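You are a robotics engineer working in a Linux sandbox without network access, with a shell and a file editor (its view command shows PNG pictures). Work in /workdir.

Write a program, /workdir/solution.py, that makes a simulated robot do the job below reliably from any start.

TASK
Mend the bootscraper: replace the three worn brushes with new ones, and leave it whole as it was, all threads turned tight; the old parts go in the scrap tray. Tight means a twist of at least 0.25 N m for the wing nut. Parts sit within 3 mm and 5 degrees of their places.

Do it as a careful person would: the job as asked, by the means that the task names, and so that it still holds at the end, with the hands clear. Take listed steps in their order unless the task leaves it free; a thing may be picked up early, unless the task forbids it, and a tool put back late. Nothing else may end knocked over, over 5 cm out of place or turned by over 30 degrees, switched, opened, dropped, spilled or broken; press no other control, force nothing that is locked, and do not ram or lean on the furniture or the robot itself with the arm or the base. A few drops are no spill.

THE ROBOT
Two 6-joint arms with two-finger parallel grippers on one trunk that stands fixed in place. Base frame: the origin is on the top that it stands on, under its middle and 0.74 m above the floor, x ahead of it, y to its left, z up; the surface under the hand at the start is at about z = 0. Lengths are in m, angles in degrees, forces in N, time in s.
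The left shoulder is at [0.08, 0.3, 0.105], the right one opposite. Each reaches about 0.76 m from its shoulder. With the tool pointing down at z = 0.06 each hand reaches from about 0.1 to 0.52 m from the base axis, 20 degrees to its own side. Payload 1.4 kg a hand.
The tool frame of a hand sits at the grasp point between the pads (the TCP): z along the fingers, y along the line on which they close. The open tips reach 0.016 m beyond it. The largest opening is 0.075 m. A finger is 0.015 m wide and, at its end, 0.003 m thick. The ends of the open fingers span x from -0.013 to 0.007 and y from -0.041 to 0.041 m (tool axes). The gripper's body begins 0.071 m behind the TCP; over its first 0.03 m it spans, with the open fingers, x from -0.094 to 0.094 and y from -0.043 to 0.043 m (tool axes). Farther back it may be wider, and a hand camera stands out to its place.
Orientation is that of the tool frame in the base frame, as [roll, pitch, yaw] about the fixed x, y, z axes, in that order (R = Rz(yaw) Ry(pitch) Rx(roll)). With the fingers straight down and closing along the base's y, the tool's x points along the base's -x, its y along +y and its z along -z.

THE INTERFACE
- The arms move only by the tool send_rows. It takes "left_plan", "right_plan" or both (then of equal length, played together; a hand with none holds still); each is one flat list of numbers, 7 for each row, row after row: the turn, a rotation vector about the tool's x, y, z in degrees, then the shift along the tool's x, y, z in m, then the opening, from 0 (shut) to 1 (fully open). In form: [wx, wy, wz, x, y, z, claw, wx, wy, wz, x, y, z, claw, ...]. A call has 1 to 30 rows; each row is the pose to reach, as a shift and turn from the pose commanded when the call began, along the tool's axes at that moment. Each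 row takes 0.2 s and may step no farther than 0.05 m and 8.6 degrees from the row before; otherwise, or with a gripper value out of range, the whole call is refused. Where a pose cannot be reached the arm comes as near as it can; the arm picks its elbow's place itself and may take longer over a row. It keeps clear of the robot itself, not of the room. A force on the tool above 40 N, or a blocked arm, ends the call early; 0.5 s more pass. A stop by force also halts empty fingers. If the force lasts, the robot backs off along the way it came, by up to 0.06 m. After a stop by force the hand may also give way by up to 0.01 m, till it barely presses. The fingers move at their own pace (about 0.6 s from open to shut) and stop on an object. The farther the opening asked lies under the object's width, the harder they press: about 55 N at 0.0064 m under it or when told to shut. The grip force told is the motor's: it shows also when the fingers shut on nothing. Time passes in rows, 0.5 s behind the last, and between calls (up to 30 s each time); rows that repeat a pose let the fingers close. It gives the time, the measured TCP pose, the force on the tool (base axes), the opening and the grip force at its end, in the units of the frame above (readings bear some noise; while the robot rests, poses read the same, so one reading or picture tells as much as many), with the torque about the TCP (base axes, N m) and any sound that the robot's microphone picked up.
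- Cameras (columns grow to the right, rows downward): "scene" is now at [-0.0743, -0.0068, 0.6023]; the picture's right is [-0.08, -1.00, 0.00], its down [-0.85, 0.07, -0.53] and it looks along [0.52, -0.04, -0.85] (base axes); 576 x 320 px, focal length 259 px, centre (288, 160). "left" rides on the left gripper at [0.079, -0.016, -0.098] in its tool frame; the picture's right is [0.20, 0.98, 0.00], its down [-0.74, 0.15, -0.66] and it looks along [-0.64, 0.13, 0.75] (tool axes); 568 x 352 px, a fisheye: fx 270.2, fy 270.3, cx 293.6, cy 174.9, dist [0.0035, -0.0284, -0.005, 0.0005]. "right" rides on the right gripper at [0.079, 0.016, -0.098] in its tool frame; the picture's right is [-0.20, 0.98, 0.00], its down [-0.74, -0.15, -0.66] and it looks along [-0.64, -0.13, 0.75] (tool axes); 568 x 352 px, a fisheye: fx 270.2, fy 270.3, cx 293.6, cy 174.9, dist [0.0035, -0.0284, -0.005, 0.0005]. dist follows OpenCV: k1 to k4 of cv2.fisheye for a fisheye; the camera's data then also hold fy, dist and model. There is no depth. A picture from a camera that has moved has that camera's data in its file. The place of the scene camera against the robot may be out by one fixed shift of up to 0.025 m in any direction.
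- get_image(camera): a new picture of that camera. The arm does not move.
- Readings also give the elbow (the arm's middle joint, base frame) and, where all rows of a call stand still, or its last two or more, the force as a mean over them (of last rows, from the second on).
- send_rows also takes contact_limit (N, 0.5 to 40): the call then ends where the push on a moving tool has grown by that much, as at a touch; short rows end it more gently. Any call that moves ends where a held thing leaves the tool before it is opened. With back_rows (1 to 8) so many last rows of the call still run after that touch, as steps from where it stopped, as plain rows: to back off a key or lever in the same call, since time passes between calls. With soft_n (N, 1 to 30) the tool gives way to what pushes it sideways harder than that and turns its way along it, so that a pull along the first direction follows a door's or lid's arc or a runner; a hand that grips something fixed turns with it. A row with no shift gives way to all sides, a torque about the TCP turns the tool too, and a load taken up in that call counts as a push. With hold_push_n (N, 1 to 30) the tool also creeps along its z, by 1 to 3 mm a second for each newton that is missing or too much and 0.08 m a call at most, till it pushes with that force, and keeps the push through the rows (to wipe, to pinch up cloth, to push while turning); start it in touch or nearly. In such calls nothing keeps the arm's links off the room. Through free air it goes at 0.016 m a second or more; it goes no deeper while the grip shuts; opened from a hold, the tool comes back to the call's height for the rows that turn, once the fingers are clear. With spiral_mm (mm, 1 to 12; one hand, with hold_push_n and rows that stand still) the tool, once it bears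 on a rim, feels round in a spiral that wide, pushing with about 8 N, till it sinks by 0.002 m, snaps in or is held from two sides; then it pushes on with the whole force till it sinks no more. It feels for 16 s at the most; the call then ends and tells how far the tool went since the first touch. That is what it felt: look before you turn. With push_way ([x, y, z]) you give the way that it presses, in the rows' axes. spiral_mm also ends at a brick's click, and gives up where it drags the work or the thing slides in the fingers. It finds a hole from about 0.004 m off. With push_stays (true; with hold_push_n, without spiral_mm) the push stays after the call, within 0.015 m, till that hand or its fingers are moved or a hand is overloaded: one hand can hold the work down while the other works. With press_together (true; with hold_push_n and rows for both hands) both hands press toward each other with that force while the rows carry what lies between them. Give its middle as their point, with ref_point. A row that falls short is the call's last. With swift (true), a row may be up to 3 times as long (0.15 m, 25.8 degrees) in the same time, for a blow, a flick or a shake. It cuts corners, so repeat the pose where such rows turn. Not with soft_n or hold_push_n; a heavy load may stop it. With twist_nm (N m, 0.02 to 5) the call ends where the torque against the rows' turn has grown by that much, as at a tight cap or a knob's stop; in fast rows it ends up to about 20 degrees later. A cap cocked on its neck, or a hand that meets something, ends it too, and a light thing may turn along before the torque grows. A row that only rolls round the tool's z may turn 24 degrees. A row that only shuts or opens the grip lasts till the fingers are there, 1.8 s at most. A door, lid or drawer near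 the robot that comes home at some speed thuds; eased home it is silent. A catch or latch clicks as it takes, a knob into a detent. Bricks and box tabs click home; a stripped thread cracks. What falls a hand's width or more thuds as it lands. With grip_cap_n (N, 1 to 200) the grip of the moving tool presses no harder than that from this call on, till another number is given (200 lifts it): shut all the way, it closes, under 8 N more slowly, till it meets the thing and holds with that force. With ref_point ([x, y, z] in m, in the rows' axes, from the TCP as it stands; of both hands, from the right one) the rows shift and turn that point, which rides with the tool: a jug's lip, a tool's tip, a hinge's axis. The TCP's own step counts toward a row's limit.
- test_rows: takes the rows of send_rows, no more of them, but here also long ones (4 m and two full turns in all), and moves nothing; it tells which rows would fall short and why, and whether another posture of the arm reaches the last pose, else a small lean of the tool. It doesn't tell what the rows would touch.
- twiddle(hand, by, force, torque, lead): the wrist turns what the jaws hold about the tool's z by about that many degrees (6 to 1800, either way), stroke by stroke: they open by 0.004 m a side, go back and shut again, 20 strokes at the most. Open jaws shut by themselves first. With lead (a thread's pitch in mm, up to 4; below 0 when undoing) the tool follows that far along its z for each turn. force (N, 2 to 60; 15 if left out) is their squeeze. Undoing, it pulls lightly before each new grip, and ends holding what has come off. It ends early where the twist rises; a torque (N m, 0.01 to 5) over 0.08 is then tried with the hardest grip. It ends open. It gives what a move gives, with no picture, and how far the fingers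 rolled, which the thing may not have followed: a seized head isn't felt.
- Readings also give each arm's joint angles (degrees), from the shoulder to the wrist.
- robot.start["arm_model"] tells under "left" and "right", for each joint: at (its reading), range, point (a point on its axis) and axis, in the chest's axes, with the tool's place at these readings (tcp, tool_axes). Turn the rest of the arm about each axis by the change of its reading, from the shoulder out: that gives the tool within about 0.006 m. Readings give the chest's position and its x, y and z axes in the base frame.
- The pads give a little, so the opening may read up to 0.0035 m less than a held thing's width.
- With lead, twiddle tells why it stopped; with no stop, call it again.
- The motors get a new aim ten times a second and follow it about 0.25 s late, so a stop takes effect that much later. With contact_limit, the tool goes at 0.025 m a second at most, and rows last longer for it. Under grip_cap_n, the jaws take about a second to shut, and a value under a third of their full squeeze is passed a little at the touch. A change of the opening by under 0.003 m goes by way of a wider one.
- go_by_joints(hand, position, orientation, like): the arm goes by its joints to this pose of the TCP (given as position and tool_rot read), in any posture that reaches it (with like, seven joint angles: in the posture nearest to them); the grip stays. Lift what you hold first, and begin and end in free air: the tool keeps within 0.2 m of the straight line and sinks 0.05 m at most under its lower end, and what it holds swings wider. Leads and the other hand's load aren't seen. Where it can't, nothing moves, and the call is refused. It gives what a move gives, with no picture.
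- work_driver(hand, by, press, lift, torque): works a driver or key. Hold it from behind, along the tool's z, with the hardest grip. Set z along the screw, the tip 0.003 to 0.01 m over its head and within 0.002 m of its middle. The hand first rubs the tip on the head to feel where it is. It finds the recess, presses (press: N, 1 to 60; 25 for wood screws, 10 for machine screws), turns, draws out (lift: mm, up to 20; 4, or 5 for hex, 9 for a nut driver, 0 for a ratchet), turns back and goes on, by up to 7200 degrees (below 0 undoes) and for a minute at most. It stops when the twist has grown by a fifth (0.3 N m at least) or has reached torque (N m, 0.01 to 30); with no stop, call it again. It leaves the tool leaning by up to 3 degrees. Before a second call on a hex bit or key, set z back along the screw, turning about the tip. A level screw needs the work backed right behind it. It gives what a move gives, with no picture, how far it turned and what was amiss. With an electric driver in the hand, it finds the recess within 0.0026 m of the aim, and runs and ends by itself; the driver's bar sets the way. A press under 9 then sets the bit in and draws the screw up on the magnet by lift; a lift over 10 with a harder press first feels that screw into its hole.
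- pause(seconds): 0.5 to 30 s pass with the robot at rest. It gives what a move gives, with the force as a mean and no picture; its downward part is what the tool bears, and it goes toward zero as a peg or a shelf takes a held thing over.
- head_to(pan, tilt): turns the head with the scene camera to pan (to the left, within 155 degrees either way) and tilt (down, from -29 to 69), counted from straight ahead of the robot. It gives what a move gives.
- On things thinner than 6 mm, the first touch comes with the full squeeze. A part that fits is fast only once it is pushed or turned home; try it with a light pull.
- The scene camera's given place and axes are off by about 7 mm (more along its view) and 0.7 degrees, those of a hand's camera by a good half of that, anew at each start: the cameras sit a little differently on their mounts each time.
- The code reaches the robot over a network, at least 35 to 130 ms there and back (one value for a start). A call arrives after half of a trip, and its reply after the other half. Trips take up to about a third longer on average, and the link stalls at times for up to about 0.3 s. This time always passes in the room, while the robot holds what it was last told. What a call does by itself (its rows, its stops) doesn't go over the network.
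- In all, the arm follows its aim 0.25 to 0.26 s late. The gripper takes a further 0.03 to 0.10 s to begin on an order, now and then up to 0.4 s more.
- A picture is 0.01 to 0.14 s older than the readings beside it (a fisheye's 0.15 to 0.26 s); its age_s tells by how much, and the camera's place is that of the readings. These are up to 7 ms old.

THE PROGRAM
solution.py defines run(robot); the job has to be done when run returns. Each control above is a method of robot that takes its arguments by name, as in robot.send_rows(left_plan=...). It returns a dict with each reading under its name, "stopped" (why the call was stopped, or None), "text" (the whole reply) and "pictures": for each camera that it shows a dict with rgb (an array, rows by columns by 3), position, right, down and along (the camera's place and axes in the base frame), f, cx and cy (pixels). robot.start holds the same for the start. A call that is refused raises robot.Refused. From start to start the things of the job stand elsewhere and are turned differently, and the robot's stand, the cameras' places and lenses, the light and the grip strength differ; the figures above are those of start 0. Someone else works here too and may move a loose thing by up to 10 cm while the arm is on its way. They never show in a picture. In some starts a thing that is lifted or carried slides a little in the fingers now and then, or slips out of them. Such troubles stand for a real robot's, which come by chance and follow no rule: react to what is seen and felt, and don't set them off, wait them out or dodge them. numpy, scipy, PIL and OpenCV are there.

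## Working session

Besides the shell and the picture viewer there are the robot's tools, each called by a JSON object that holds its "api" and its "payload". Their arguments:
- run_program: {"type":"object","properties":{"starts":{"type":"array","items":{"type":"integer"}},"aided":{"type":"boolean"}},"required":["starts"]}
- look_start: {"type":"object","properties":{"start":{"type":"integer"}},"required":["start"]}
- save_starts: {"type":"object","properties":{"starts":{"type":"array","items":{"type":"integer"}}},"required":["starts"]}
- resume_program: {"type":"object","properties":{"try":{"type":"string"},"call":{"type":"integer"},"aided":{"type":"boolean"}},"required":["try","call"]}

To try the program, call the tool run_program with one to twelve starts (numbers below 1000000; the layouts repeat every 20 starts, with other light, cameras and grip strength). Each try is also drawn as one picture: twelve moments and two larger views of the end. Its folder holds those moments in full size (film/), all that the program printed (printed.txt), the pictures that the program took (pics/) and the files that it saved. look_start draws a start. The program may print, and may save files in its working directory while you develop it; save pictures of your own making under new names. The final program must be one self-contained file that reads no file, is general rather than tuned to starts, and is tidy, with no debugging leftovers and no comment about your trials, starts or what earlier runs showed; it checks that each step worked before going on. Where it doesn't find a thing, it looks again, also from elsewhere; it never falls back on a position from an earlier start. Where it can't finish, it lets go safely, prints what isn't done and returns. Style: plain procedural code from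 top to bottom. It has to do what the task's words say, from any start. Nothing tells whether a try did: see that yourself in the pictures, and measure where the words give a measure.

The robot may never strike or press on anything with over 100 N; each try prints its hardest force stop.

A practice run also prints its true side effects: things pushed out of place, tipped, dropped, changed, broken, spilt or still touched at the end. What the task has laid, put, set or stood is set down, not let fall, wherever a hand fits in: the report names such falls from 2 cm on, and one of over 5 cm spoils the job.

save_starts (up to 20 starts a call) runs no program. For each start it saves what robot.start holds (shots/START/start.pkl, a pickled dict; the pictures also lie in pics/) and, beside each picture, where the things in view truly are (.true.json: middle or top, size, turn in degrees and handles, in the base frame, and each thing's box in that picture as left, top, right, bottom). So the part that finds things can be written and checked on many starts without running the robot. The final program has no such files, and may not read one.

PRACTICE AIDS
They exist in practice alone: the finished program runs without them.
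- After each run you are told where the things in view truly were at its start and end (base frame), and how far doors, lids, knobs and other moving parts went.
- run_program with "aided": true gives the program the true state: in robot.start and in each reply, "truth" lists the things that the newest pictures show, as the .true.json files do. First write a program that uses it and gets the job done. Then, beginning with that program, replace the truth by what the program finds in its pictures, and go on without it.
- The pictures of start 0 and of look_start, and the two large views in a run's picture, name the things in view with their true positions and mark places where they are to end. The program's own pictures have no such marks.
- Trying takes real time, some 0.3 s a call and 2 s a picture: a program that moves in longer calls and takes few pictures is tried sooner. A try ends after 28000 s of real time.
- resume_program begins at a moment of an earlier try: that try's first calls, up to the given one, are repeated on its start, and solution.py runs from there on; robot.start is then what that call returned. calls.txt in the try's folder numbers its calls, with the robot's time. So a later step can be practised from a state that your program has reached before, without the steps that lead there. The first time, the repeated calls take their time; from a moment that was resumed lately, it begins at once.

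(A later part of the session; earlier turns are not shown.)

```bash
cd /workdir; cut -c1-190 runs/006_start5/log.txt
```

```text
t1 r [ 301.6 -298.9  148.7] yaw -0.1 z [0.1 0.1] lag [ 0.4  0.7 -0.4  0.  -0.5  0.5] F [4.8 1.4 1.8] Mz 0.0 gap 75.0 0.1   
t3 r [ 200.8 -299.9   98.8] yaw -0.2 z [-14.6   0.3] lag [ 0.1  0.5 -0.3 -0.  -0.6  0.3] F [2.6 0.8 0.7] Mz -0.07 gap 75.0 0.1   
PHOTO 0 right
   fit 0.95 surprise 3.3 [ 2.3 -3.3 -3.8] [ 0.2 -0.  -0.1]
t4 r [ 249.5 -300.1  148.8] yaw 0.5 z [-0.3 -0.1] lag [-0.1  0.6  0.7 -0.4 -0.3 -0.1] F [-1.7 -0.5 -3.8] Mz 0.04 gap 75.0 0.0   
t6 r [ 255.1 -157.8  147. ] yaw 0.3 z [9.7 0.2] lag [-0.4 -0.3  1.  -0.2 -0.7 -0.7] F [-2.3 -2.2 -1.6] Mz 0.04 gap 75.0 0.0   
PHOTO 1 right
  see base
   fit 0.89 surprise 3.3 [-12.5 -11.8   2.8] [-1.9  3.   1.6]
t9 r [ 334.  -189.6  144.3] yaw 59.8 z [4.8 8.4] lag [ 0.2 -0.8  1.  -0.4  0.5  0.5] F [-5.2 -1.3 -2.2] Mz 0.02 gap 75.0 0.0   
PHOTO 2 right
  see base
   fit 0.91 surprise 1.3 [1.4 0.2 0.1] [ 0.2  0.3 -0.2]
t11 r [ 336.6 -160.3  135. ] yaw 90.1 z [ 0. 10.] lag [-0.4 -0.6  0.6 -0.5  0.4  0.2] F [-0.8 -0.7  0.7] Mz -0.06 gap 75.0 0.0   
PHOTO 3 right
  see base
   fit 0.85 surprise 2.1 [1.4 1.4 0.4] [0.2 0.  0.2]
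[-0.098  -0.1679 -0.408  -2.9242  0.4278  1.1979 -0.0581  0.0342  0.0003 -0.0324  0.1523  0.0547 -0.0134  0.0002  0.0014 -0.0024  0.0036  0.0036  0.0022  0.0007  0.0029]
t12 r [ 337.  -160.3  105.1] yaw 90.0 z [0.2 9.8] lag [-0.3 -0.5 -0.1 -0.1  0.6  0.4] F [ 1.9 -0.7  2.3] Mz 0.01 gap 75.0 0.0   
PHOTO 4 right
  see base
   fit 0.97 surprise 1.2 [0.3 0.2 0.3] [-0.1  0.   0. ]
t13 r [ 336.1 -159.8  105. ] yaw 90.4 z [-0.5 10. ] lag [-0.5 -0.3  0.4 -0.2  0.3  0. ] F [-3.4 -2.  -1.8] Mz -0.05 gap 75.0 0.1   
t14 r [ 337.1 -158.5  106. ] yaw 90.3 z [ 0.  10.1] lag [-0.4  0.5  0.3  0.1 -0.3 -0.2] F [2.4 0.4 0.5] Mz -0.03 gap 75.0 0.1   
t15 r [ 336.9 -160.6  106. ] yaw 89.9 z [-0.1  9.9] lag [-0.   0.6  0.3 -0.2 -0.3 -0.2] F [ 0.8  0.9 -0.8] Mz 0.01 gap 75.0 0.1   
t16 r [ 336.5 -159.5  106.5] yaw 90.2 z [-0.1  9.8] lag [-0.1  0.7  0.2 -0.1 -0.2 -0.2] F [ 1.7 -0.4  0.6] Mz 0.01 gap 75.0 0.0   
t19 r [ 336.9 -160.2  107.7] yaw 90.1 z [0.  9.8] lag [-0.2  0.6  0.   0.  -0.2 -0.2] F [ 0.3 -0.4  0.2] Mz -0.01 gap 16.0 27.3 {'grip_cap_n': 30}  
t20 r [ 336.  -159.6  107.7] yaw 106.5 z [-2.9  9.7] lag [-0.3  0.4 -0.7 -0.2  0.3  1. ] F [1.7 1.5 2.5] Mz -0.05 gap 16.0 27.0   
      TRUE [('wing ', [0.335, 0.044, 0.097], -90.0, 0), ('wing ', [0.335, -0.16, 0.097], -74.0, 0), ('boots', [0.335, -0.058, 0.05], -90.0, 0)]
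t21 r [ 335.7 -159.3  107.3] yaw 107.0 z [-3.1  9.6] lag [-0.2  0.5 -0.6 -0.1  0.3  0.5] F [ 1.3 -0.7  0.7] Mz -0.06 gap 74.8 0.1 {'grip_cap_n': 200}  
t22 r [ 336.  -160.   130.7] yaw 107.1 z [-3.   9.5] lag [-0.  -0.   0.7 -0.4 -0.4  0.3] F [-1.7 -1.2 -1.8] Mz 0.02 gap 74.8 0.1   
t26 r [ 336.2 -158.8  129.9] yaw 27.3 z [17.   8.9] lag [ 0.3  0.9 -0.6  0.5 -0.5 -0.4] F [4.2 1.5 2. ] Mz 0.07 gap 74.8 0.0   
PHOTO 5 right
t27 r [ 362.7 -145.7  131.8] yaw 27.1 z [17.2  8.9] lag [-0.1 -0.4  0.3 -0.1 -0.4 -0.2] F [-2.7 -1.4 -2. ] Mz 0.04 gap 0.0 44.9   
t28 r [ 362.5 -145.4  113.1] yaw 27.1 z [17.4  8.9] lag [ 0.2 -0.2 -0.8  0.9 -0.3  0.5] F [-1.5 -0.7  0.6] Mz 0.0 gap 0.0 45.2   
t35 r [ 320.8 -167.   111.3] yaw 26.8 z [11.3  6.1] lag [-0.4 -1.1  1.   6.7 -0.5 -0.1] F [-6.6 -4.4  2.5] Mz 0.06 gap 0.0 44.6   
      TRUE [('wing ', [0.335, 0.044, 0.097], -90.0, 0), ('wing ', [0.335, -0.16, 0.098], 60.0, 0), ('boots', [0.335, -0.058, 0.05], -90.0, 0)]
t42 r [ 334.1 -170.1  115.3] yaw 27.1 z [14.4  5.2] lag [-0.8 -1.   0.7  4.4  1.6 -0.8] F [-3.9 -4.1  0. ] Mz 0.0 gap 0.0 45.6   
      TRUE [('wing ', [0.335, 0.044, 0.097], -90.0, 0), ('wing ', [0.335, -0.16, 0.098], 156.0, 0), ('boots', [0.335, -0.058, 0.05], -90.0, 0)]
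t48 r [ 348.  -162.7  117.7] yaw 27.1 z [17.  7.] lag [-0.9 -0.6  0.8  0.7  1.  -0.9] F [-3.  -4.3 -1.7] Mz 0.03 gap 0.0 45.5   
      TRUE [('wing ', [0.335, 0.044, 0.097], -90.0, 0), ('wing ', [0.335, -0.16, 0.098], -168.0, 0), ('boots', [0.335, -0.058, 0.05], -90.0, 0)]
t50 r [ 354.7 -157.8  137.7] yaw 27.1 z [17.3  8.5] lag [ 0.2 -0.4  0.6 -0.3  0.7  0.3] F [-3.9 -1.2 -2. ] Mz -0.06 gap 0.0 45.5   
t51 r [ 335.3 -161.   128.6] yaw 27.1 z [8.9 4.4] lag [-0.3 -0.9  1.1 -0.6 -0.2 -0.3] F [-2.5 -1.5 -1.6] Mz 0.0 gap 75.0 0.0   
PHOTO 6 right
  see base
   fit 0.93 surprise 1.5 [-0.6 -0.1 -0.6] [-0.1  0.1 -0.1]
      TRUE [('wing ', [0.335, 0.044, 0.097], -90.0, 0), ('wing ', [0.335, -0.16, 0.098], -167.0, 0)]
t52 r [ 334.2 -159.7  121.9] yaw 13.2 z [9.2 1.9] lag [ 0.4 -0.3 -0.1 -0.3 -0.3 -0.2] F [-1.4 -0.1  0.8] Mz 0.04 gap 75.0 0.0   
t53 r [ 335.7 -158.5  114.1] yaw 13.1 z [9.6 2.5] lag [ 0.3  0.4 -0.4  0.3  0.2  0.4] F [4.7 1.9 1.9] Mz -0.03 gap 75.0 0.0   
PHOTO 7 right
  see base
   fit 0.93 surprise 0.6 [-0.5  0.5  0.4] [-0.  -0.1 -0.1]
t54 r [ 335.8 -160.2  112.8] yaw 13.2 z [9.5 2.3] lag [ 0.2  0.5 -0.1  0.2 -0.4  0.2] F [ 0.4  1.2 -0.1] Mz 0.01 gap 75.0 0.0   
t55 r [ 335.5 -159.6  112.9] yaw 13.3 z [9.5 2.2] lag [-0.1  0.5  0.6 -0.4 -0.4  0. ] F [-1.1 -0.5 -2.3] Mz 0.04 gap 75.0 0.1   
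t55 r [ 335.5 -159.6  113.1] yaw 13.3 z [9.5 2.2] lag [-0.1  0.5  0.8 -0.4 -0.4 -0.1] F [ 1.6 -0.1 -1.8] Mz 0.03 gap 75.0 0.1   
t56 r [ 337.  -159.1  116.2] yaw 13.3 z [9.8 2.4] lag [-0.1  0.6  0.3 -0.1 -0.5 -0.3] F [-0.7  0.1 -1.2] Mz 0.04 gap 75.0 0.0   
t57 r [ 337.4 -158.7  115.4] yaw 13.1 z [10.   2.2] lag [-0.   0.6 -0.6  0.3 -0.3 -0.1] F [4.7 1.1 1.2] Mz 0.03 gap 75.0 0.0   
t60 r [ 336.4 -159.9  113.7] yaw 13.0 z [9.8 2.2] lag [-0.2  0.5 -0.1  0.  -0.5 -0.2] F [1.7 0.  0.2] Mz 0.0 gap 16.0 27.5 {'grip_cap_n': 30}  
t64 r [ 335.5 -159.7  113.7] yaw 111.4 z [-4.   9.2] lag [-0.3  0.6 -0.4 -0.4  0.2  0.9] F [2.3 0.2 1.9] Mz -0.09 gap 16.0 27.4   
      TRUE [('wing ', [0.335, 0.044, 0.097], -90.0, 0), ('wing ', [0.335, -0.16, 0.098], -70.0, 0), ('boots', [0.335, -0.058, 0.05], -90.0, 0)]
t65 r [ 335.5 -160.   113.9] yaw 111.5 z [-4.   9.2] lag [-0.3  1.5  0.4 -0.7 -0.1  0.1] F [ 2.9  0.8 -3.4] Mz -0.03 gap 16.0 27.6   
      TRUE [('wing ', [0.335, 0.044, 0.097], -90.0, 0), ('wing ', [0.335, -0.16, 0.098], -69.0, 0), ('boots', [0.335, -0.058, 0.05], -90.0, 0)]
UP 0.0002026056782274549
t66 r [ 335.7 -159.8  113.8] yaw 111.5 z [-3.9  9.1] lag [-0.2  0.5  0.3 -0.2  0.  -0.4] F [ 1.1 -1.  -2.3] Mz 0.04 gap 16.0 27.5   
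t67 r [ 335.7 -159.7  114.1] yaw 111.5 z [-3.9  9.2] lag [-0.3  0.4  0.3 -0.2 -0.1 -0.4] F [ 2.4  0.3 -0.3] Mz -0.03 gap 74.8 0.1 {'grip_cap_n': 200}  
t73 r [ 335.2 -159.8  123.1] yaw -67.9 z [ 3.6 -9.3] lag [ 0.3  0.4 -0.1 -0.5 -0.3 -0.3] F [0.3 0.4 0.1] Mz 0.04 gap 74.8 0.0   
t74 r [ 335.7 -160.5  113.6] yaw -68.2 z [ 3.5 -9.3] lag [ 0.1 -0.2 -0.2  0.4 -0.1 -0.2] F [1.9 1.1 1.5] Mz 0.01 gap 74.8 0.0   
PHOTO 8 right
  see base
   fit 1.00 surprise 2.1 [-0.4  0.9  2. ] [-0.3  0.1 -0.1]
t75 r [ 335.4 -159.5  113.4] yaw -68.1 z [ 3.5 -9.2] lag [ 0.1 -0.2  0.6 -0.4 -0.3 -0. ] F [-4.4 -1.1 -2.1] Mz 0.0 gap 74.8 0.0   
t76 r [ 335.6 -159.4  114.2] yaw -68.2 z [ 3.6 -9.2] lag [ 0.1 -0.3  0.8 -0.4 -0.4  0.2] F [-2.5 -0.6 -2.3] Mz -0.04 gap 74.8 0.1   
t79 r [ 336.8 -159.8  114.9] yaw -68.1 z [ 3.8 -9.3] lag [ 0.  -0.2  0.5 -0.3 -0.2  0. ] F [-1.4 -0.1 -0.6] Mz 0.02 gap 16.0 26.7 {'grip_cap_n': 30}  
t85 r [ 336.2 -160.3  115.6] yaw 111.8 z [-3.7  9.2] lag [-0.3  0.5 -0.6 -0.2  0.2  0.4] F [3.  0.5 1.6] Mz -0.08 gap 14.8 25.6   
      TRUE [('wing ', [0.335, 0.044, 0.097], -90.0, 0), ('wing ', [0.335, -0.16, 0.099], 88.0, 0), ('boots', [0.335, -0.058, 0.05], -90.0, 0)]
t86 r [ 336.1 -160.5  115.8] yaw 111.8 z [-3.7  9.1] lag [-0.2  1.5  0.4 -0.6 -0.   0.3] F [ 2.5 -0.1 -4.5] Mz -0.11 gap 14.8 26.3   
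      TRUE [('wing ', [0.335, 0.044, 0.097], -90.0, 0), ('wing ', [0.335, -0.16, 0.099], 88.0, 0), ('boots', [0.335, -0.058, 0.05], -90.0, 0)]
UP 0.00020155298614056572
t87 r [ 336.5 -160.3  115.6] yaw 111.7 z [-3.6  9.1] lag [ 0.1  0.5  0.4 -0.4  0.5  0.5] F [ 1.   0.6 -0.5] Mz -0.05 gap 14.8 26.2   
t88 r [ 336.  -160.8  115.7] yaw 111.8 z [-3.8  9. ] lag [ 0.   0.5  0.3 -0.2  0.5  0.3] F [-0.4  0.5 -1. ] Mz -0.02 gap 75.0 0.0 {'grip_cap_n': 200}  
t94 r [ 334.6 -160.2  123.4] yaw -67.9 z [ 3.3 -9.4] lag [ 0.2  0.6 -0.2 -0.3 -0.3 -0.3] F [ 0.8  1.  -0.2] Mz 0.07 gap 75.0 0.1   
t95 r [ 336.1 -160.4  114.3] yaw -68.1 z [ 3.6 -9.3] lag [-0.1  0.5 -0.3  0.3 -0.2 -0.2] F [1.4 1.5 1.7] Mz -0.02 gap 75.0 0.0   
PHOTO 9 right
  see base
   fit 1.00 surprise 1.6 [1.2 0.8 1.4] [-0.2 -0.2 -0.1]
t96 r [ 335.5 -158.8  114.4] yaw -67.8 z [ 3.7 -9.2] lag [-0.   0.5  0.5  0.2 -0.3 -0.1] F [ 0.2  0.  -0.7] Mz -0.01 gap 75.0 0.1   
t97 r [ 335.8 -159.4  114.3] yaw -68.0 z [ 3.6 -9.2] lag [ 0.2  0.5  0.7  0.1 -0.4 -0. ] F [-0.3 -1.1 -0.7] Mz 0.0 gap 75.0 0.0   
t98 r [ 336.2 -159.8  115.2] yaw -68.0 z [ 3.6 -9.2] lag [ 0.1  0.5  0.7 -0.2 -0.5 -0. ] F [-1.4 -0.1 -1.5] Mz -0.03 gap 75.0 0.2   
t101 r [ 336.3 -159.9  115.7] yaw -68.0 z [ 3.7 -9.2] lag [ 0.1  0.4  0.7 -0.2 -0.4 -0. ] F [0.6 1.1 0.4] Mz -0.02 gap 14.8 26.1 {'grip_cap_n': 30}  
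t107 r [ 335.5 -159.   116.3] yaw 111.7 z [-3.9  9.4] lag [-0.2  0.5 -0.6 -0.2 -0.   0.7] F [2.6 0.5 1.2] Mz -0.07 gap 14.8 25.7   
      TRUE [('wing ', [0.335, 0.044, 0.097], -90.0, 0), ('wing ', [0.335, -0.16, 0.1], -91.0, 0), ('boots', [0.335, -0.058, 0.05], -90.0, 0)]
t108 r [ 335.5 -159.2  116.5] yaw 111.7 z [-3.8  9.4] lag [-0.2  1.4  0.5 -0.7 -0.4  0.2] F [ 4.   2.  -2.1] Mz -0.04 gap 14.8 25.5   
      TRUE [('wing ', [0.335, 0.044, 0.097], -90.0, 0), ('wing ', [0.335, -0.16, 0.1], -91.0, 0), ('boots', [0.335, -0.058, 0.05], -90.0, 0)]
UP 0.0002345478139942625
t109 r [ 335.5 -159.1  116.4] yaw 111.7 z [-3.9  9.4] lag [-0.3  0.5  0.5 -0.4 -0.3  0.1] F [ 0.3 -0.4  0.5] Mz -0.05 gap 14.8 25.9   
t110 r [ 335.5 -159.2  117. ] yaw 111.7 z [-3.9  9.4] lag [-0.3  0.5  0.3 -0.2 -0.3  0.1] F [-0.5 -1.1 -1.3] Mz 0.0 gap 75.0 0.0 {'grip_cap_n': 200}  
t116 r [ 334.9 -160.1  123.5] yaw -67.7 z [ 3.5 -9.4] lag [ 0.3  0.5  0.1 -0.6 -0.3 -0.5] F [ 0.3  0.6 -0.4] Mz 0.06 gap 75.0 0.0   
t117 r [ 335.8 -159.2  115.4] yaw -67.9 z [ 3.6 -9.2] lag [ 0.3  0.3 -0.4  0.4  0.2 -0.3] F [1.9 0.3 0.5] Mz 0.01 gap 75.0 0.1   
PHOTO 10 right
  see base
   fit 1.00 surprise 0.4 [-0.1  0.4  0.9] [-0.1  0.  -0. ]
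t118 r [ 336.1 -159.3  115. ] yaw -68.0 z [ 3.6 -9.1] lag [ 0.2  0.4 -0.3  0.3 -0.4 -0.3] F [2.2 2.1 1.6] Mz -0.05 gap 75.0 0.2   
t119 r [ 336.2 -159.3  115.2] yaw -68.0 z [ 3.6 -9.2] lag [ 0.2  0.5  0.4  0.3 -0.4 -0.2] F [-1.6 -0.8 -2.1] Mz 0.01 gap 75.0 0.0   
t122 r [ 336.6 -159.5  115.8] yaw -68.1 z [ 3.8 -9.3] lag [ 0.2  0.4  0.3  0.4 -0.3 -0.1] F [-2.2 -0.2 -0.6] Mz -0.01 gap 14.8 26.3 {'grip_cap_n': 30}  
t128 r [ 335.6 -159.3  116.5] yaw 111.3 z [-3.9  9.2] lag [-0.2  0.6 -0.7 -0.2  0.2  1.1] F [2.6 0.3 2.7] Mz -0.04 gap 14.8 26.2   
      TRUE [('wing ', [0.335, 0.044, 0.097], -90.0, 0), ('wing ', [0.335, -0.16, 0.1], 88.0, 0), ('boots', [0.335, -0.058, 0.05], -90.0, 0)]
t129 r [ 335.6 -159.9  116.7] yaw 111.3 z [-3.9  9.2] lag [-0.3  1.5  0.4 -0.6 -0.2  0.1] F [ 1.8  0.3 -3.6] Mz -0.07 gap 14.8 26.2   
      TRUE [('wing ', [0.335, 0.044, 0.097], -90.0, 0), ('wing ', [0.335, -0.16, 0.1], 88.0, 0), ('boots', [0.335, -0.058, 0.05], -90.0, 0)]
UP 0.00020258898758263033
t130 r [ 335.8 -159.4  116.6] yaw 111.3 z [-3.8  9.1] lag [-0.2  0.5  0.4 -0.2 -0.  -0.3] F [-0.1 -1.6 -1.6] Mz 0.04 gap 14.8 26.8   
t131 r [ 335.7 -159.4  116.7] yaw 111.2 z [-3.8  9.1] lag [-0.2  0.5  0.4 -0.2 -0.  -0.2] F [-0.4 -1.  -1.3] Mz 0.02 gap 74.6 0.1 {'grip_cap_n': 200}  
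t137 r [ 334.9 -159.7  124.5] yaw -67.8 z [ 3.3 -9.3] lag [ 0.2  0.5 -0.1 -0.5 -0.5 -0.4] F [-0.8 -0.2 -1.4] Mz 0.07 gap 74.6 0.0   
t138 r [ 336.  -160.   115.6] yaw -68.2 z [ 3.6 -9.2] lag [-0.   0.5 -0.3  0.3 -0.4 -0.1] F [2.1 2.5 0.9] Mz 0.05 gap 74.6 0.1   
PHOTO 11 right
  see base
   fit 1.00 surprise 1.3 [0.4 0.8 1.3] [-0.2 -0.1 -0. ]
t139 r [ 335.3 -159.8  115.3] yaw -68.0 z [ 3.7 -9.4] lag [ 0.1  0.4  0.7 -0.4 -0.3  0. ] F [ 1.5  0.3 -0.7] Mz 0.01 gap 74.6 0.1   
t140 r [ 335.4 -159.8  115.3] yaw -68.1 z [ 3.5 -9.2] lag [ 0.1 -0.4  1.  -0.5  0.2  0.2] F [-1.4 -1.4 -0.9] Mz 0.0 gap 74.6 0.0   
t140 r [ 336.1 -159.4  117.2] yaw -68.1 z [ 3.7 -9.2] lag [ 0.2 -0.4  0.9 -0.3  0.2  0.3] F [-2.3 -0.8 -1.6] Mz 0.0 gap 74.6 0.0   
t141 r [ 336.7 -159.6  115.9] yaw -68.1 z [ 3.8 -9.2] lag [ 0.1 -0.4 -0.2  0.1  0.2  0.4] F [1.3 2.9 1.6] Mz -0.01 gap 74.6 0.0   
t142 r [ 336.2 -159.4  116. ] yaw -67.9 z [ 3.8 -9.2] lag [ 0.1 -0.4  0.4 -0.4  0.2  0.3] F [-0.3 -0.1 -0.9] Mz -0.03 gap 74.6 0.0   
t145 r [ 336.2 -159.5  116. ] yaw -67.9 z [ 3.7 -9.3] lag [ 0.1 -0.3  0.3 -0.3  0.2  0.3] F [-2.1  0.4 -0.4] Mz -0.01 gap 14.8 26.7 {'grip_cap_n': 30}  
t151 r [ 335.1 -158.7  116.9] yaw 111.8 z [-3.8  9.6] lag [-0.2  0.3 -0.3 -0.5 -0.2  0.6] F [3.6 1.4 2.3] Mz -0.09 gap 14.8 26.2   
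      TRUE [('wing ', [0.335, 0.044, 0.097], -90.0, 0), ('wing ', [0.335, -0.16, 0.101], -91.0, 0), ('boots', [0.335, -0.058, 0.05], -90.0, 0)]
t152 r [ 335.2 -159.2  117.1] yaw 111.8 z [-3.8  9.6] lag [-0.3  1.3  0.6 -0.7 -0.4  0.2] F [-0.6  0.4 -3.7] Mz -0.1 gap 14.8 26.0   
      TRUE [('wing ', [0.335, 0.044, 0.097], -90.0, 0), ('wing ', [0.335, -0.16, 0.101], -91.0, 0), ('boots', [0.335, -0.058, 0.05], -90.0, 0)]
UP 0.00020062362847887705
t153 r [ 335.2 -158.5  117. ] yaw 111.7 z [-3.8  9.7] lag [-0.2  0.5  0.4 -0.3  0.4  0.1] F [ 1.9 -1.5 -0.9] Mz -0.03 gap 14.8 26.0   
t154 r [ 335.2 -158.5  117. ] yaw 111.7 z [-3.8  9.7] lag [-0.2  0.5  0.4 -0.3  0.4  0.1] F [ 1.4  0.5 -0.7] Mz 0.0 gap 75.0 0.1 {'grip_cap_n': 200}  
t160 r [ 336.  -160.3  125.5] yaw -68.0 z [ 3.5 -9.5] lag [ 0.2  0.6 -0.3 -0.4 -0.2 -0.2] F [2.6 1.4 0.6] Mz 0.04 gap 75.0 0.0   
t161 r [ 335.4 -158.5  117. ] yaw -67.7 z [ 3.8 -9.2] lag [-0.1  0.4 -0.4  0.3  0.3  0.2] F [3.  0.2 1.7] Mz 0.03 gap 75.0 0.1   
PHOTO 12 right
  see base
   fit 1.00 surprise 0.6 [-0.5 -0.5 -1.1] [0.1 0.1 0.1]
t164 r [ 336.1 -159.2  115.5] yaw -67.8 z [ 4.  -9.1] lag [-0.2  0.3  0.1 -0.2  0.2  0.1] F [-0.2 -0.5  0.4] Mz 0.0 gap 14.8 25.7 {'grip_cap_n': 30}  
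t170 r [ 335.7 -159.6  116.6] yaw 111.7 z [-4.2  9.3] lag [-0.4  0.8 -0.6 -0.1  0.3  0.5] F [2.7 2.4 2.2] Mz -0.07 gap 14.8 26.4   
      TRUE [('wing ', [0.335, 0.044, 0.097], -90.0, 0), ('wing ', [0.335, -0.16, 0.101], 89.0, 0), ('boots', [0.335, -0.058, 0.05], -90.0, 0)]
t171 r [ 335.8 -160.   116.8] yaw 111.7 z [-4.1  9.2] lag [-0.3  1.5  0.3 -0.6 -0.   0.2] F [ 2.4  0.9 -3.6] Mz -0.06 gap 14.8 26.3   
      TRUE [('wing ', [0.335, 0.044, 0.097], -90.0, 0), ('wing ', [0.335, -0.16, 0.102], 89.0, 0), ('boots', [0.335, -0.058, 0.05], -90.0, 0)]
UP 0.00019938414430123452
t172 r [ 335.9 -159.6  116.6] yaw 111.7 z [-4.2  9.3] lag [-0.3  0.5  0.1 -0.2  0.4  0.1] F [2.  0.3 0. ] Mz -0.04 gap 14.8 26.1   
t173 r [ 336.  -159.8  116.7] yaw 111.7 z [-4.2  9.3] lag [-0.3  0.5  0.1 -0.1  0.4  0. ] F [ 0.5 -0.3 -0.3] Mz 0.03 gap 74.8 0.1 {'grip_cap_n': 200}  
t179 r [ 335.1 -160.5  126.4] yaw -67.7 z [ 3.4 -9.4] lag [ 0.1  0.5 -0.2 -0.3 -0.4 -0.6] F [2.1 0.8 1.2] Mz 0.07 gap 74.8 0.0   
t180 r [ 335.3 -158.9  116.5] yaw -67.6 z [ 3.7 -9.2] lag [-0.1  0.4 -0.2  0.2 -0.4 -0.5] F [1.1 0.4 0.5] Mz 0.01 gap 74.8 0.1   
PHOTO 13 right
  see base
   fit 1.00 surprise 0.4 [-0.5 -0.1 -0.5] [0.  0.1 0.1]
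t181 r [ 335.5 -160.7  116.2] yaw -68.2 z [ 3.5 -9.4] lag [ 0.   0.4  0.7 -0.3 -0.3 -0.4] F [-1.5 -0.4 -1.1] Mz 0.0 gap 74.8 0.1   
t182 r [ 336.1 -158.8  118.6] yaw -68.0 z [ 3.8 -9.2] lag [-0.1  0.4  0.5 -0.2 -0.3 -0.2] F [-2.2 -1.8 -2.5] Mz 0.04 gap 74.8 0.1   
t183 r [ 337.7 -159.4  118.3] yaw -68.2 z [ 4.  -9.1] lag [ 0.1  0.4 -0.4  0.1 -0.3 -0.2] F [2.8 0.7 1.2] Mz -0.01 gap 74.8 0.0   
t184 r [ 335.3 -160.6  116.8] yaw -68.3 z [ 3.5 -9.4] lag [-0.3  0.3 -0.2 -0.2 -0.2  0.1] F [-0.3  0.2  0.4] Mz -0.05 gap 74.8 0.1   
t184 r [ 335.  -159.6  117.1] yaw -67.9 z [ 3.5 -9.4] lag [-0.2 -0.4  0.5 -0.  -0.2  0.1] F [-1.1  0.  -0.1] Mz 0.0 gap 74.8 0.1   
t188 r [ 335.9 -159.   117. ] yaw -67.6 z [ 3.9 -9.3] lag [-0.1 -0.4  0.5 -0.4 -0.1 -0.2] F [-1.8 -1.3  0.6] Mz 0.03 gap 14.8 26.1 {'grip_cap_n': 30}  
t193 r [ 335.8 -159.7  117.9] yaw 111.6 z [-4.   9.3] lag [-0.4  0.6 -0.6 -0.2  0.2  0.5] F [5.5 3.6 2. ] Mz -0.09 gap 14.8 26.1   
      TRUE [('wing ', [0.335, 0.044, 0.097], -90.0, 0), ('wing ', [0.335, -0.16, 0.102], -91.0, 0), ('boots', [0.335, -0.058, 0.05], -90.0, 0)]
t194 r [ 335.5 -159.8  118. ] yaw 111.7 z [-4.   9.2] lag [-0.2  1.5  0.4 -0.7 -0.1  0.2] F [ 0.6 -0.4 -3.7] Mz -0.06 gap 14.8 25.4   
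      TRUE [('wing ', [0.335, 0.044, 0.097], -90.0, 0), ('wing ', [0.335, -0.16, 0.102], -91.0, 0), ('boots', [0.335, -0.058, 0.05], -90.0, 0)]
UP 0.00010202448549471999
t195 r [ 336.4 -160.5  117.9] yaw 111.4 z [-4.   9.3] lag [ 0.1  0.5  0.4 -0.4  0.4 -0. ] F [ 0.7  0.5 -1.6] Mz 0.04 gap 14.8 26.0   
t197 r [ 336.5 -160.5  118. ] yaw 111.4 z [-4.   9.3] lag [ 0.1  0.6  0.4 -0.4  0.4 -0. ] F [ 1.7  1.3 -1. ] Mz -0.04 gap 74.8 0.0 {'grip_cap_n': 200}  
t202 r [ 335.1 -159.9  126.6] yaw -67.8 z [ 3.4 -9.3] lag [ 0.2  0.6 -0.2 -0.4 -0.5 -0.4] F [1.3 0.6 0.1] Mz 0.05 gap 74.8 0.1   
t203 r [ 334.9 -157.9  117.5] yaw -67.8 z [ 3.7 -9.1] lag [ 0.   0.4 -0.1  0.2 -0.5 -0.2] F [3.6 0.  2. ] Mz 0.05 gap 74.8 0.1   
PHOTO 14 right
  see base
   fit 1.00 surprise 0.7 [ 0.1 -0.5 -0.8] [0.1 0.  0. ]
t204 r [ 335.7 -160.5  117.6] yaw -68.1 z [ 3.6 -9.4] lag [ 0.1 -0.4  0.6 -0.3 -0.4 -0.1] F [-1.   0.5 -0.2] Mz -0.05 gap 74.8 0.0   
t205 r [ 335.5 -159.2  118.7] yaw -67.9 z [ 3.7 -9.4] lag [-0.  -0.5  0.5 -0.1 -0.2  0.1] F [-3.7 -1.9 -2.4] Mz -0.03 gap 74.8 0.2   
t206 r [ 336.3 -159.8  117.9] yaw -67.9 z [ 3.7 -9.2] lag [ 0.1 -0.5 -0.2  0.2  0.2  0.1] F [1.8 1.1 1.6] Mz 0.0 gap 74.8 0.1   
t210 r [ 336.2 -159.9  117.4] yaw -67.9 z [ 3.6 -9.2] lag [ 0.1 -0.4 -0.2  0.2  0.2  0.1] F [-1.5 -0.1  2. ] Mz 0.0 gap 14.8 26.8 {'grip_cap_n': 30}  
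t215 r [ 335.4 -159.7  118.3] yaw 111.5 z [-4.   9.2] lag [-0.3  0.6 -0.6 -0.2  0.3  0.7] F [1.8 1.  2.3] Mz -0.06 gap 14.8 26.7   
      TRUE [('wing ', [0.335, 0.044, 0.097], -90.0, 0), ('wing ', [0.335, -0.16, 0.103], 89.0, 0), ('boots', [0.335, -0.058, 0.05], -90.0, 0)]
t216 r [ 335.3 -160.   118.5] yaw 111.6 z [-4.   9.1] lag [-0.2  1.5  0.4 -0.6  0.   0.1] F [ 2.8  0.1 -4.2] Mz -0.03 gap 14.8 27.1   
      TRUE [('wing ', [0.335, 0.044, 0.097], -90.0, 0), ('wing ', [0.335, -0.16, 0.103], 89.0, 0), ('boots', [0.335, -0.058, 0.05], -90.0, 0)]
UP 0.0001988244392661931
t217 r [ 335.6 -159.7  118.4] yaw 111.5 z [-3.9  9.2] lag [-0.1  0.4  0.5 -0.2  0.4 -0.3] F [ 1.   0.1 -2.5] Mz 0.01 gap 14.8 26.5   
t218 r [ 335.5 -159.8  118.5] yaw 111.2 z [-4.   9.2] lag [-0.1  0.5  0.4 -0.1  0.4 -0. ] F [-0.1 -0.5 -1.7] Mz 0.0 gap 74.6 0.2 {'grip_cap_n': 200}  
t224 r [ 335.4 -160.1  126.2] yaw -67.8 z [ 3.4 -9.4] lag [ 0.2  0.6  0.  -0.6 -0.4 -0.4] F [-0.6  0.4 -0.1] Mz 0.06 gap 74.6 0.0   
t225 r [ 335.9 -158.6  119.6] yaw -67.8 z [ 3.9 -9.2] lag [-0.1  0.4 -0.5  0.4 -0.3 -0.3] F [1.8 1.  1. ] Mz -0.01 gap 74.6 0.1   
PHOTO 15 right
  see base
   fit 1.00 surprise 0.3 [-0.1  0.2 -0.2] [ 0. -0.  0.]
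t226 r [ 336.3 -159.9  117.3] yaw -68.0 z [ 3.7 -9.2] lag [ 0.1 -0.4 -0.1 -0.  -0.3 -0.3] F [0.7 0.6 1.9] Mz 0.01 gap 74.6 0.1   
t227 r [ 334.6 -159.2  117.5] yaw -68.0 z [ 3.6 -9.3] lag [-0.  -0.5  0.8 -0.4 -0.3 -0.1] F [-1.5 -1.  -1.3] Mz 0.01 gap 74.6 0.1   
t228 r [ 336.3 -159.6  119.2] yaw -68.2 z [ 3.7 -9.3] lag [ 0.2 -0.5  0.8 -0.3 -0.3  0.5] F [-3.3 -0.7 -0.8] Mz -0.01 gap 74.6 0.0   
t231 r [ 336.4 -159.7  119.3] yaw -67.9 z [ 3.8 -9.3] lag [ 0.2 -0.5  0.7 -0.3 -0.2  0.2] F [-2.8  0.   0.3] Mz -0.04 gap 14.8 25.7 {'grip_cap_n': 30}  
t237 r [ 335.5 -159.6  120. ] yaw 111.7 z [-3.5  9.3] lag [-0.2  0.1 -0.2 -0.6  0.4  0.7] F [ 2.9 -0.1  1.7] Mz -0.07 gap 14.8 26.3   
      TRUE [('wing ', [0.335, 0.044, 0.097], -90.0, 0), ('wing ', [0.335, -0.16, 0.103], -92.0, 0), ('boots', [0.335, -0.058, 0.05], -90.0, 0)]
t238 r [ 335.5 -159.6  120.2] yaw 111.7 z [-3.4  9.4] lag [-0.2  1.   0.8 -0.9 -0.   0.3] F [ 2.  -0.8 -3.9] Mz -0.03 gap 14.8 25.7   
      TRUE [('wing ', [0.335, 0.044, 0.097], -90.0, 0), ('wing ', [0.335, -0.16, 0.103], -92.0, 0), ('boots', [0.335, -0.058, 0.05], -90.0, 0)]
UP 0.0002293866025673552
t239 r [ 335.7 -159.4  120.1] yaw 111.7 z [-3.4  9.4] lag [-0.1  0.3  0.5 -0.5  0.1  0.3] F [ 3.2  0.2 -0.7] Mz -0.03 gap 14.8 26.6   
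t240 r [ 334.9 -159.2  120.5] yaw 112.0 z [-3.6  9.3] lag [-0.   0.3  0.4 -0.1  0.1  0.1] F [-0.7 -1.2 -1.4] Mz 0.0 gap 75.0 0.1 {'grip_cap_n': 200}  
t246 r [ 334.9 -160.4  127.9] yaw -67.9 z [ 3.6 -9.3] lag [ 0.2  0.3  0.1 -0.6 -0.4 -0.4] F [-0.1 -0.8 -0.1] Mz -0.01 gap 75.0 0.0   
t247 r [ 335.6 -159.4  118.2] yaw -67.9 z [ 3.8 -9.2] lag [-0.2 -0.6 -0.   0.  -0.4 -0.3] F [1.2 0.5 1.4] Mz 0.01 gap 75.0 0.0   
PHOTO 16 right
  see base
   fit 0.98 surprise 0.2 [-0.1  0.2  0.6] [-0.1  0.  -0. ]
t248 r [ 335.4 -160.2  117.7] yaw -68.1 z [ 3.3 -9.2] lag [ 0.  -0.5  0.7 -0.3 -0.5 -0.2] F [-2.5 -1.4 -1.3] Mz -0.04 gap 75.0 0.1   
t249 r [ 336.4 -159.9  119.7] yaw -68.0 z [ 3.8 -9.3] lag [-0.2  0.3  0.7 -0.4 -0.4 -0.2] F [ 0.9  0.8 -0.7] Mz 0.02 gap 75.0 0.1   
t252 r [ 336.6 -160.2  120.7] yaw -68.1 z [ 3.8 -9.4] lag [-0.2  0.3  0.4 -0.1 -0.3 -0.1] F [-0.7  0.2  0.5] Mz -0.02 gap 14.6 27.5 {'grip_cap_n': 30}  
t258 r [ 335.4 -158.7  121.4] yaw 112.0 z [-3.7  9.6] lag [-0.2  0.2 -0.5 -0.3 -0.   0.4] F [0.7 0.2 1.7] Mz -0.09 gap 14.6 27.7   
      TRUE [('wing ', [0.335, 0.044, 0.097], -90.0, 0), ('wing ', [0.335, -0.16, 0.104], 90.0, 0), ('boots', [0.335, -0.058, 0.05], -90.0, 0)]
t259 r [ 335.3 -158.9  121.6] yaw 112.0 z [-3.6  9.7] lag [-0.3  1.1  0.5 -0.8 -0.4  0.2] F [ 1.9  0.9 -3.6] Mz -0.08 gap 14.6 27.9   
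      TRUE [('wing ', [0.335, 0.044, 0.097], -90.0, 0), ('wing ', [0.335, -0.16, 0.104], 90.0, 0), ('boots', [0.335, -0.058, 0.05], -90.0, 0)]
UP 0.0002247044456815811
t260 r [ 335.6 -158.6  121.4] yaw 112.0 z [-3.5  9.7] lag [-0.2 -0.1  0.6 -0.6 -0.3  0.3] F [ 1.1 -0.3  1. ] Mz -0.03 gap 14.6 27.8   
t261 r [ 334.2 -159.5  121.6] yaw 112.0 z [-3.9  9.5] lag [-0.2 -0.1  0.6 -0.2 -0.2  0.2] F [ 0.  -0.5 -1.2] Mz 0.0 gap 74.6 0.0 {'grip_cap_n': 200}  
t267 r [ 333.4 -161.   128.8] yaw -67.8 z [ 3.1 -9.5] lag [ 0.2  0.5 -0.2  0.  -0.4 -0.4] F [-0.8  0.2 -0.5] Mz 0.03 gap 74.6 0.0   
t268 r [ 335.7 -158.7  120.5] yaw -67.7 z [ 3.8 -9.2] lag [-0.1  0.4 -0.5  0.4 -0.3 -0.4] F [2.4 0.6 1.9] Mz 0.03 gap 74.6 0.1   
PHOTO 17 right
  see base
   fit 1.00 surprise 0.3 [-0.1  0.3 -0. ] [-0. -0. -0.]
t269 r [ 336.2 -159.7  119.4] yaw -67.9 z [ 3.7 -9.2] lag [ 0.1  0.5 -0.4  0.3 -0.3 -0.5] F [2.3 1.9 1. ] Mz 0.0 gap 74.6 0.1   
t270 r [ 334.8 -159.   119.4] yaw -68.0 z [ 3.5 -9.3] lag [-0.   0.5  0.5 -0.1 -0.3 -0.2] F [ 1.4  0.  -1.2] Mz 0.02 gap 74.6 0.0   
t270 r [ 337.3 -159.1  120.1] yaw -68.2 z [ 4.1 -9. ] lag [ 0.1  0.4  0.6 -0.2 -0.4  0.4] F [ 1.1  0.6 -0.6] Mz -0.05 gap 74.6 0.2   
t271 r [ 336.  -158.6  120.2] yaw -67.8 z [ 3.9 -9.2] lag [ 0.  -0.4  0.7 -0.4 -0.3  0.4] F [-1.  -0.6 -1. ] Mz -0.02 gap 74.6 0.1   
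t272 r [ 335.9 -159.1  120. ] yaw -67.8 z [ 3.8 -9.3] lag [ 0.3 -0.5  0.8 -0.4 -0.2  0.4] F [-3.1 -2.1 -1.2] Mz 0.05 gap 74.6 0.0   
t275 r [ 336.4 -159.8  120.6] yaw -67.6 z [ 3.8 -9.3] lag [ 0.1 -0.4  0.6 -0.4 -0.2  0. ] F [-1.7 -1.  -0.4] Mz 0.01 gap 14.8 27.4 {'grip_cap_n': 30}  
t281 r [ 335.3 -159.2  121.4] yaw 111.4 z [-3.8  9.3] lag [-0.2  0.5 -0.6 -0.2  0.2  0.9] F [2.  0.8 3.1] Mz -0.06 gap 14.8 27.7   
      TRUE [('wing ', [0.335, 0.044, 0.097], -90.0, 0), ('wing ', [0.335, -0.16, 0.105], -92.0, 0), ('boots', [0.335, -0.058, 0.05], -90.0, 0)]
t282 r [ 335.3 -159.5  121.6] yaw 111.4 z [-3.8  9.3] lag [-0.3  1.5  0.4 -0.6 -0.1  0.2] F [ 1.5  1.5 -3.9] Mz -0.11 gap 14.8 27.3   
      TRUE [('wing ', [0.335, 0.044, 0.097], -90.0, 0), ('wing ', [0.335, -0.16, 0.105], -91.0, 0), ('boots', [0.335, -0.058, 0.05], -90.0, 0)]
UP 0.0002019951373945228
t283 r [ 335.3 -159.3  121.6] yaw 111.4 z [-3.8  9.2] lag [-0.2  0.5  0.2 -0.1 -0.  -0.2] F [ 0.4 -1.1 -2.7] Mz -0.05 gap 14.8 27.5   
t284 r [ 335.  -159.   121.6] yaw 111.4 z [-3.8  9.2] lag [-0.1  0.5  0.3 -0.1 -0.  -0.1] F [ 0.9  0.1 -0.8] Mz 0.03 gap 75.0 0.0 {'grip_cap_n': 200}  
t290 r [ 334.7 -160.1  129. ] yaw -67.8 z [ 3.3 -9.3] lag [ 0.2  0.6 -0.2 -0.3 -0.5 -0.4] F [-0.2  0.1 -0.7] Mz 0.08 gap 75.0 0.0   
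t291 r [ 335.2 -158.2  119.9] yaw -67.9 z [ 3.7 -9.2] lag [-0.   0.4 -0.2  0.2 -0.4 -0.1] F [ 0.9 -0.6  0.7] Mz -0.02 gap 75.0 0.1   
PHOTO 18 right
  see base
   fit 1.00 surprise 0.3 [-0.2 -0.1 -0.7] [0.1 0.  0. ]
t292 r [ 335.7 -160.6  119.5] yaw -68.2 z [ 3.6 -9.4] lag [ 0.1 -0.4  0.7 -0.4 -0.3  0. ] F [-0.8  0.4 -0.3] Mz -0.04 gap 75.0 0.1   
t293 r [ 334.9 -159.1  119.8] yaw -68.0 z [ 3.6 -9.4] lag [ 0.  -0.4  0.9 -0.4 -0.2  0.2] F [-1.9 -1.8 -1.6] Mz 0.01 gap 75.0 0.0   
t294 r [ 336.5 -159.9  120.7] yaw -68.2 z [ 3.7 -9.3] lag [ 0.1 -0.4  1.  -0.4 -0.2  0.3] F [-2.  -0.3 -2.1] Mz -0.03 gap 75.0 0.2   
t295 r [ 336.1 -159.4  120.5] yaw -67.9 z [ 3.7 -9.2] lag [-0.2 -0.4  1.1 -0.5 -0.2  0.3] F [-1.6 -1.  -1.4] Mz -0.05 gap 75.0 0.1   
t298 r [ 336.1 -159.1  121.7] yaw -67.4 z [ 3.8 -9.2] lag [-0.1 -0.4  0.7 -0.3 -0.1 -0.1] F [-1.2 -1.6  0.3] Mz 0.01 gap 14.6 25.2 {'grip_cap_n': 30}  
t304 r [ 335.2 -159.5  121.7] yaw 112.0 z [-3.8  9.1] lag [-0.1  0.4 -0.4 -0.3  0.6  0.4] F [0.5 0.4 0.9] Mz -0.04 gap 14.6 29.2   
      TRUE [('wing ', [0.335, 0.044, 0.097], -90.0, 0), ('wing ', [0.335, -0.159, 0.105], 89.0, 0), ('boots', [0.335, -0.058, 0.05], -90.0, 0)]
t305 r [ 334.5 -160.4  126.8] yaw 112.3 z [-3.   9.5] lag [-0.2  0.4  0.5 -0.6 -0.  -0. ] F [ 2.2  1.2 -0.1] Mz 0.0 gap 14.6 29.9   
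      TRUE [('wing ', [0.335, 0.044, 0.097], -90.0, 0), ('wing ', [0.334, -0.16, 0.11], 89.0, 1), ('boots', [0.335, -0.058, 0.05], -90.0, 0)]
UP 0.005083347159450857
PHOTO 19 right
t306 r [ 333.6 -160.9  147. ] yaw 112.3 z [-3.1  9.5] lag [-0.2 -0.6  0.6 -0.3 -0.  -0. ] F [-3.6 -2.5 -3.1] Mz -0.03 gap 14.8 0.1   
PHOTO 20 right
      TRUE [('wing ', [0.335, 0.044, 0.097], -90.0, 0), ('wing ', [0.335, -0.16, 0.105], 91.0, 0)]
t307 r [ 330.7 -162.2  146. ] yaw 111.7 z [-3.   9.1] lag [-11.5  18.7 -20.3  10.1 -12.1 -96. ] F [-2.8 -0.8 -2.7] Mz -0.02 gap 0.0 39.7  stopped in row 2 (right hand): the held thing left t
PHOTO 21 right
t311 r [ 285.2 -165.8  105.5] yaw 31.5 z [32.2 -0.5] lag [-2.3 -5.8 -8.7 -2.1 18.9 -7.3] F [ 0.7 -2.1  3.2] Mz 0.02 gap 7.4 0.1  stopped in row 15 (right hand): the force on the tool passed 
PHOTO 22 right
      TRUE [('wing ', [0.335, 0.044, 0.097], -90.0, 0), ('wing ', [0.335, -0.16, 0.105], 91.0, 0)]
t317 r [ 282.1 -169.8  103. ] yaw 31.4 z [32.8 -1.8] lag [-1.5 -8.4 -8.9  0.5 20.9 -6.3] F [ 0.1 -2.6  1.2] Mz -0.01 gap 0.0 0.1  stopped in row 25 (right hand): the force on the tool passed
      TRUE [('wing ', [0.335, 0.044, 0.097], -90.0, 0), ('wing ', [0.335, -0.16, 0.105], 91.0, 0)]
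t318 r [ 278.5 -202.   110.7] yaw 32.3 z [33.  -9.7] lag [-0.9 -0.7 -0.5  5.6  6.5 -0.9] F [-0.6 -7.2  4.9] Mz -0.03 gap 74.2 0.2 {'grip_cap_n': 200}  {'stops so far': '2, the hardest at 42 
      TRUE [('wing ', [0.335, 0.044, 0.097], -90.0, 0), ('wing ', [0.335, -0.16, 0.105], 91.0, 0)]
PHOTO 23 right
t320 r [ 271.  -202.9  106.2] yaw 28.4 z [ 29.8 -11.4] lag [-2.8 -3.8 -4.3 -0.4 26.9 -3.4] F [  8.3 -17.3  25.8] Mz -0.4 gap 72.4 0.1   {'stops so far': '2, the hardest at 42 N'}
PHOTO 24 right
t324 r [ 279.2 -211.2   94.4] yaw -20.5 z [ 29.7 -19.7] lag [-4.5 -5.1 -5.6 -0.4 27.6 -3.9] F [-1.5 -0.2  3.3] Mz 0.06 gap 74.8 0.0   {'stops so far': '2, the hardest at 42 N'}
PHOTO 25 right
t327 r [ 284.7 -214.4   97.8] yaw 28.8 z [ 31.5 -12.8] lag [-5.6 -5.1 -5.  -1.  28.5 -6.1] F [-1.4 -1.6  1.3] Mz -0.09 gap 74.8 0.1   {'stops so far': '2, the hardest at 42 N'}
PHOTO 26 right
t333 r [ 281.1 -210.9   93.3] yaw 110.0 z [18.7 -7. ] lag [-6.1 -3.1 -4.5  0.2 27.8 -2.3] F [ 0.3 -0.9  1.3] Mz -0.01 gap 75.0 0.1   {'stops so far': '2, the hardest at 42 N'}
PHOTO 27 right
t337 r [ 239.7 -181.   178.2] yaw 28.6 z [ 29.9 -11.3] lag [ 6.8 -1.9 -3.3  2.2 29.4  7.2] F [1.1 0.6 1. ] Mz 0.03 gap 75.0 0.0   {'stops so far': '2, the hardest at 42 N'}
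PHOTO 28 right
```

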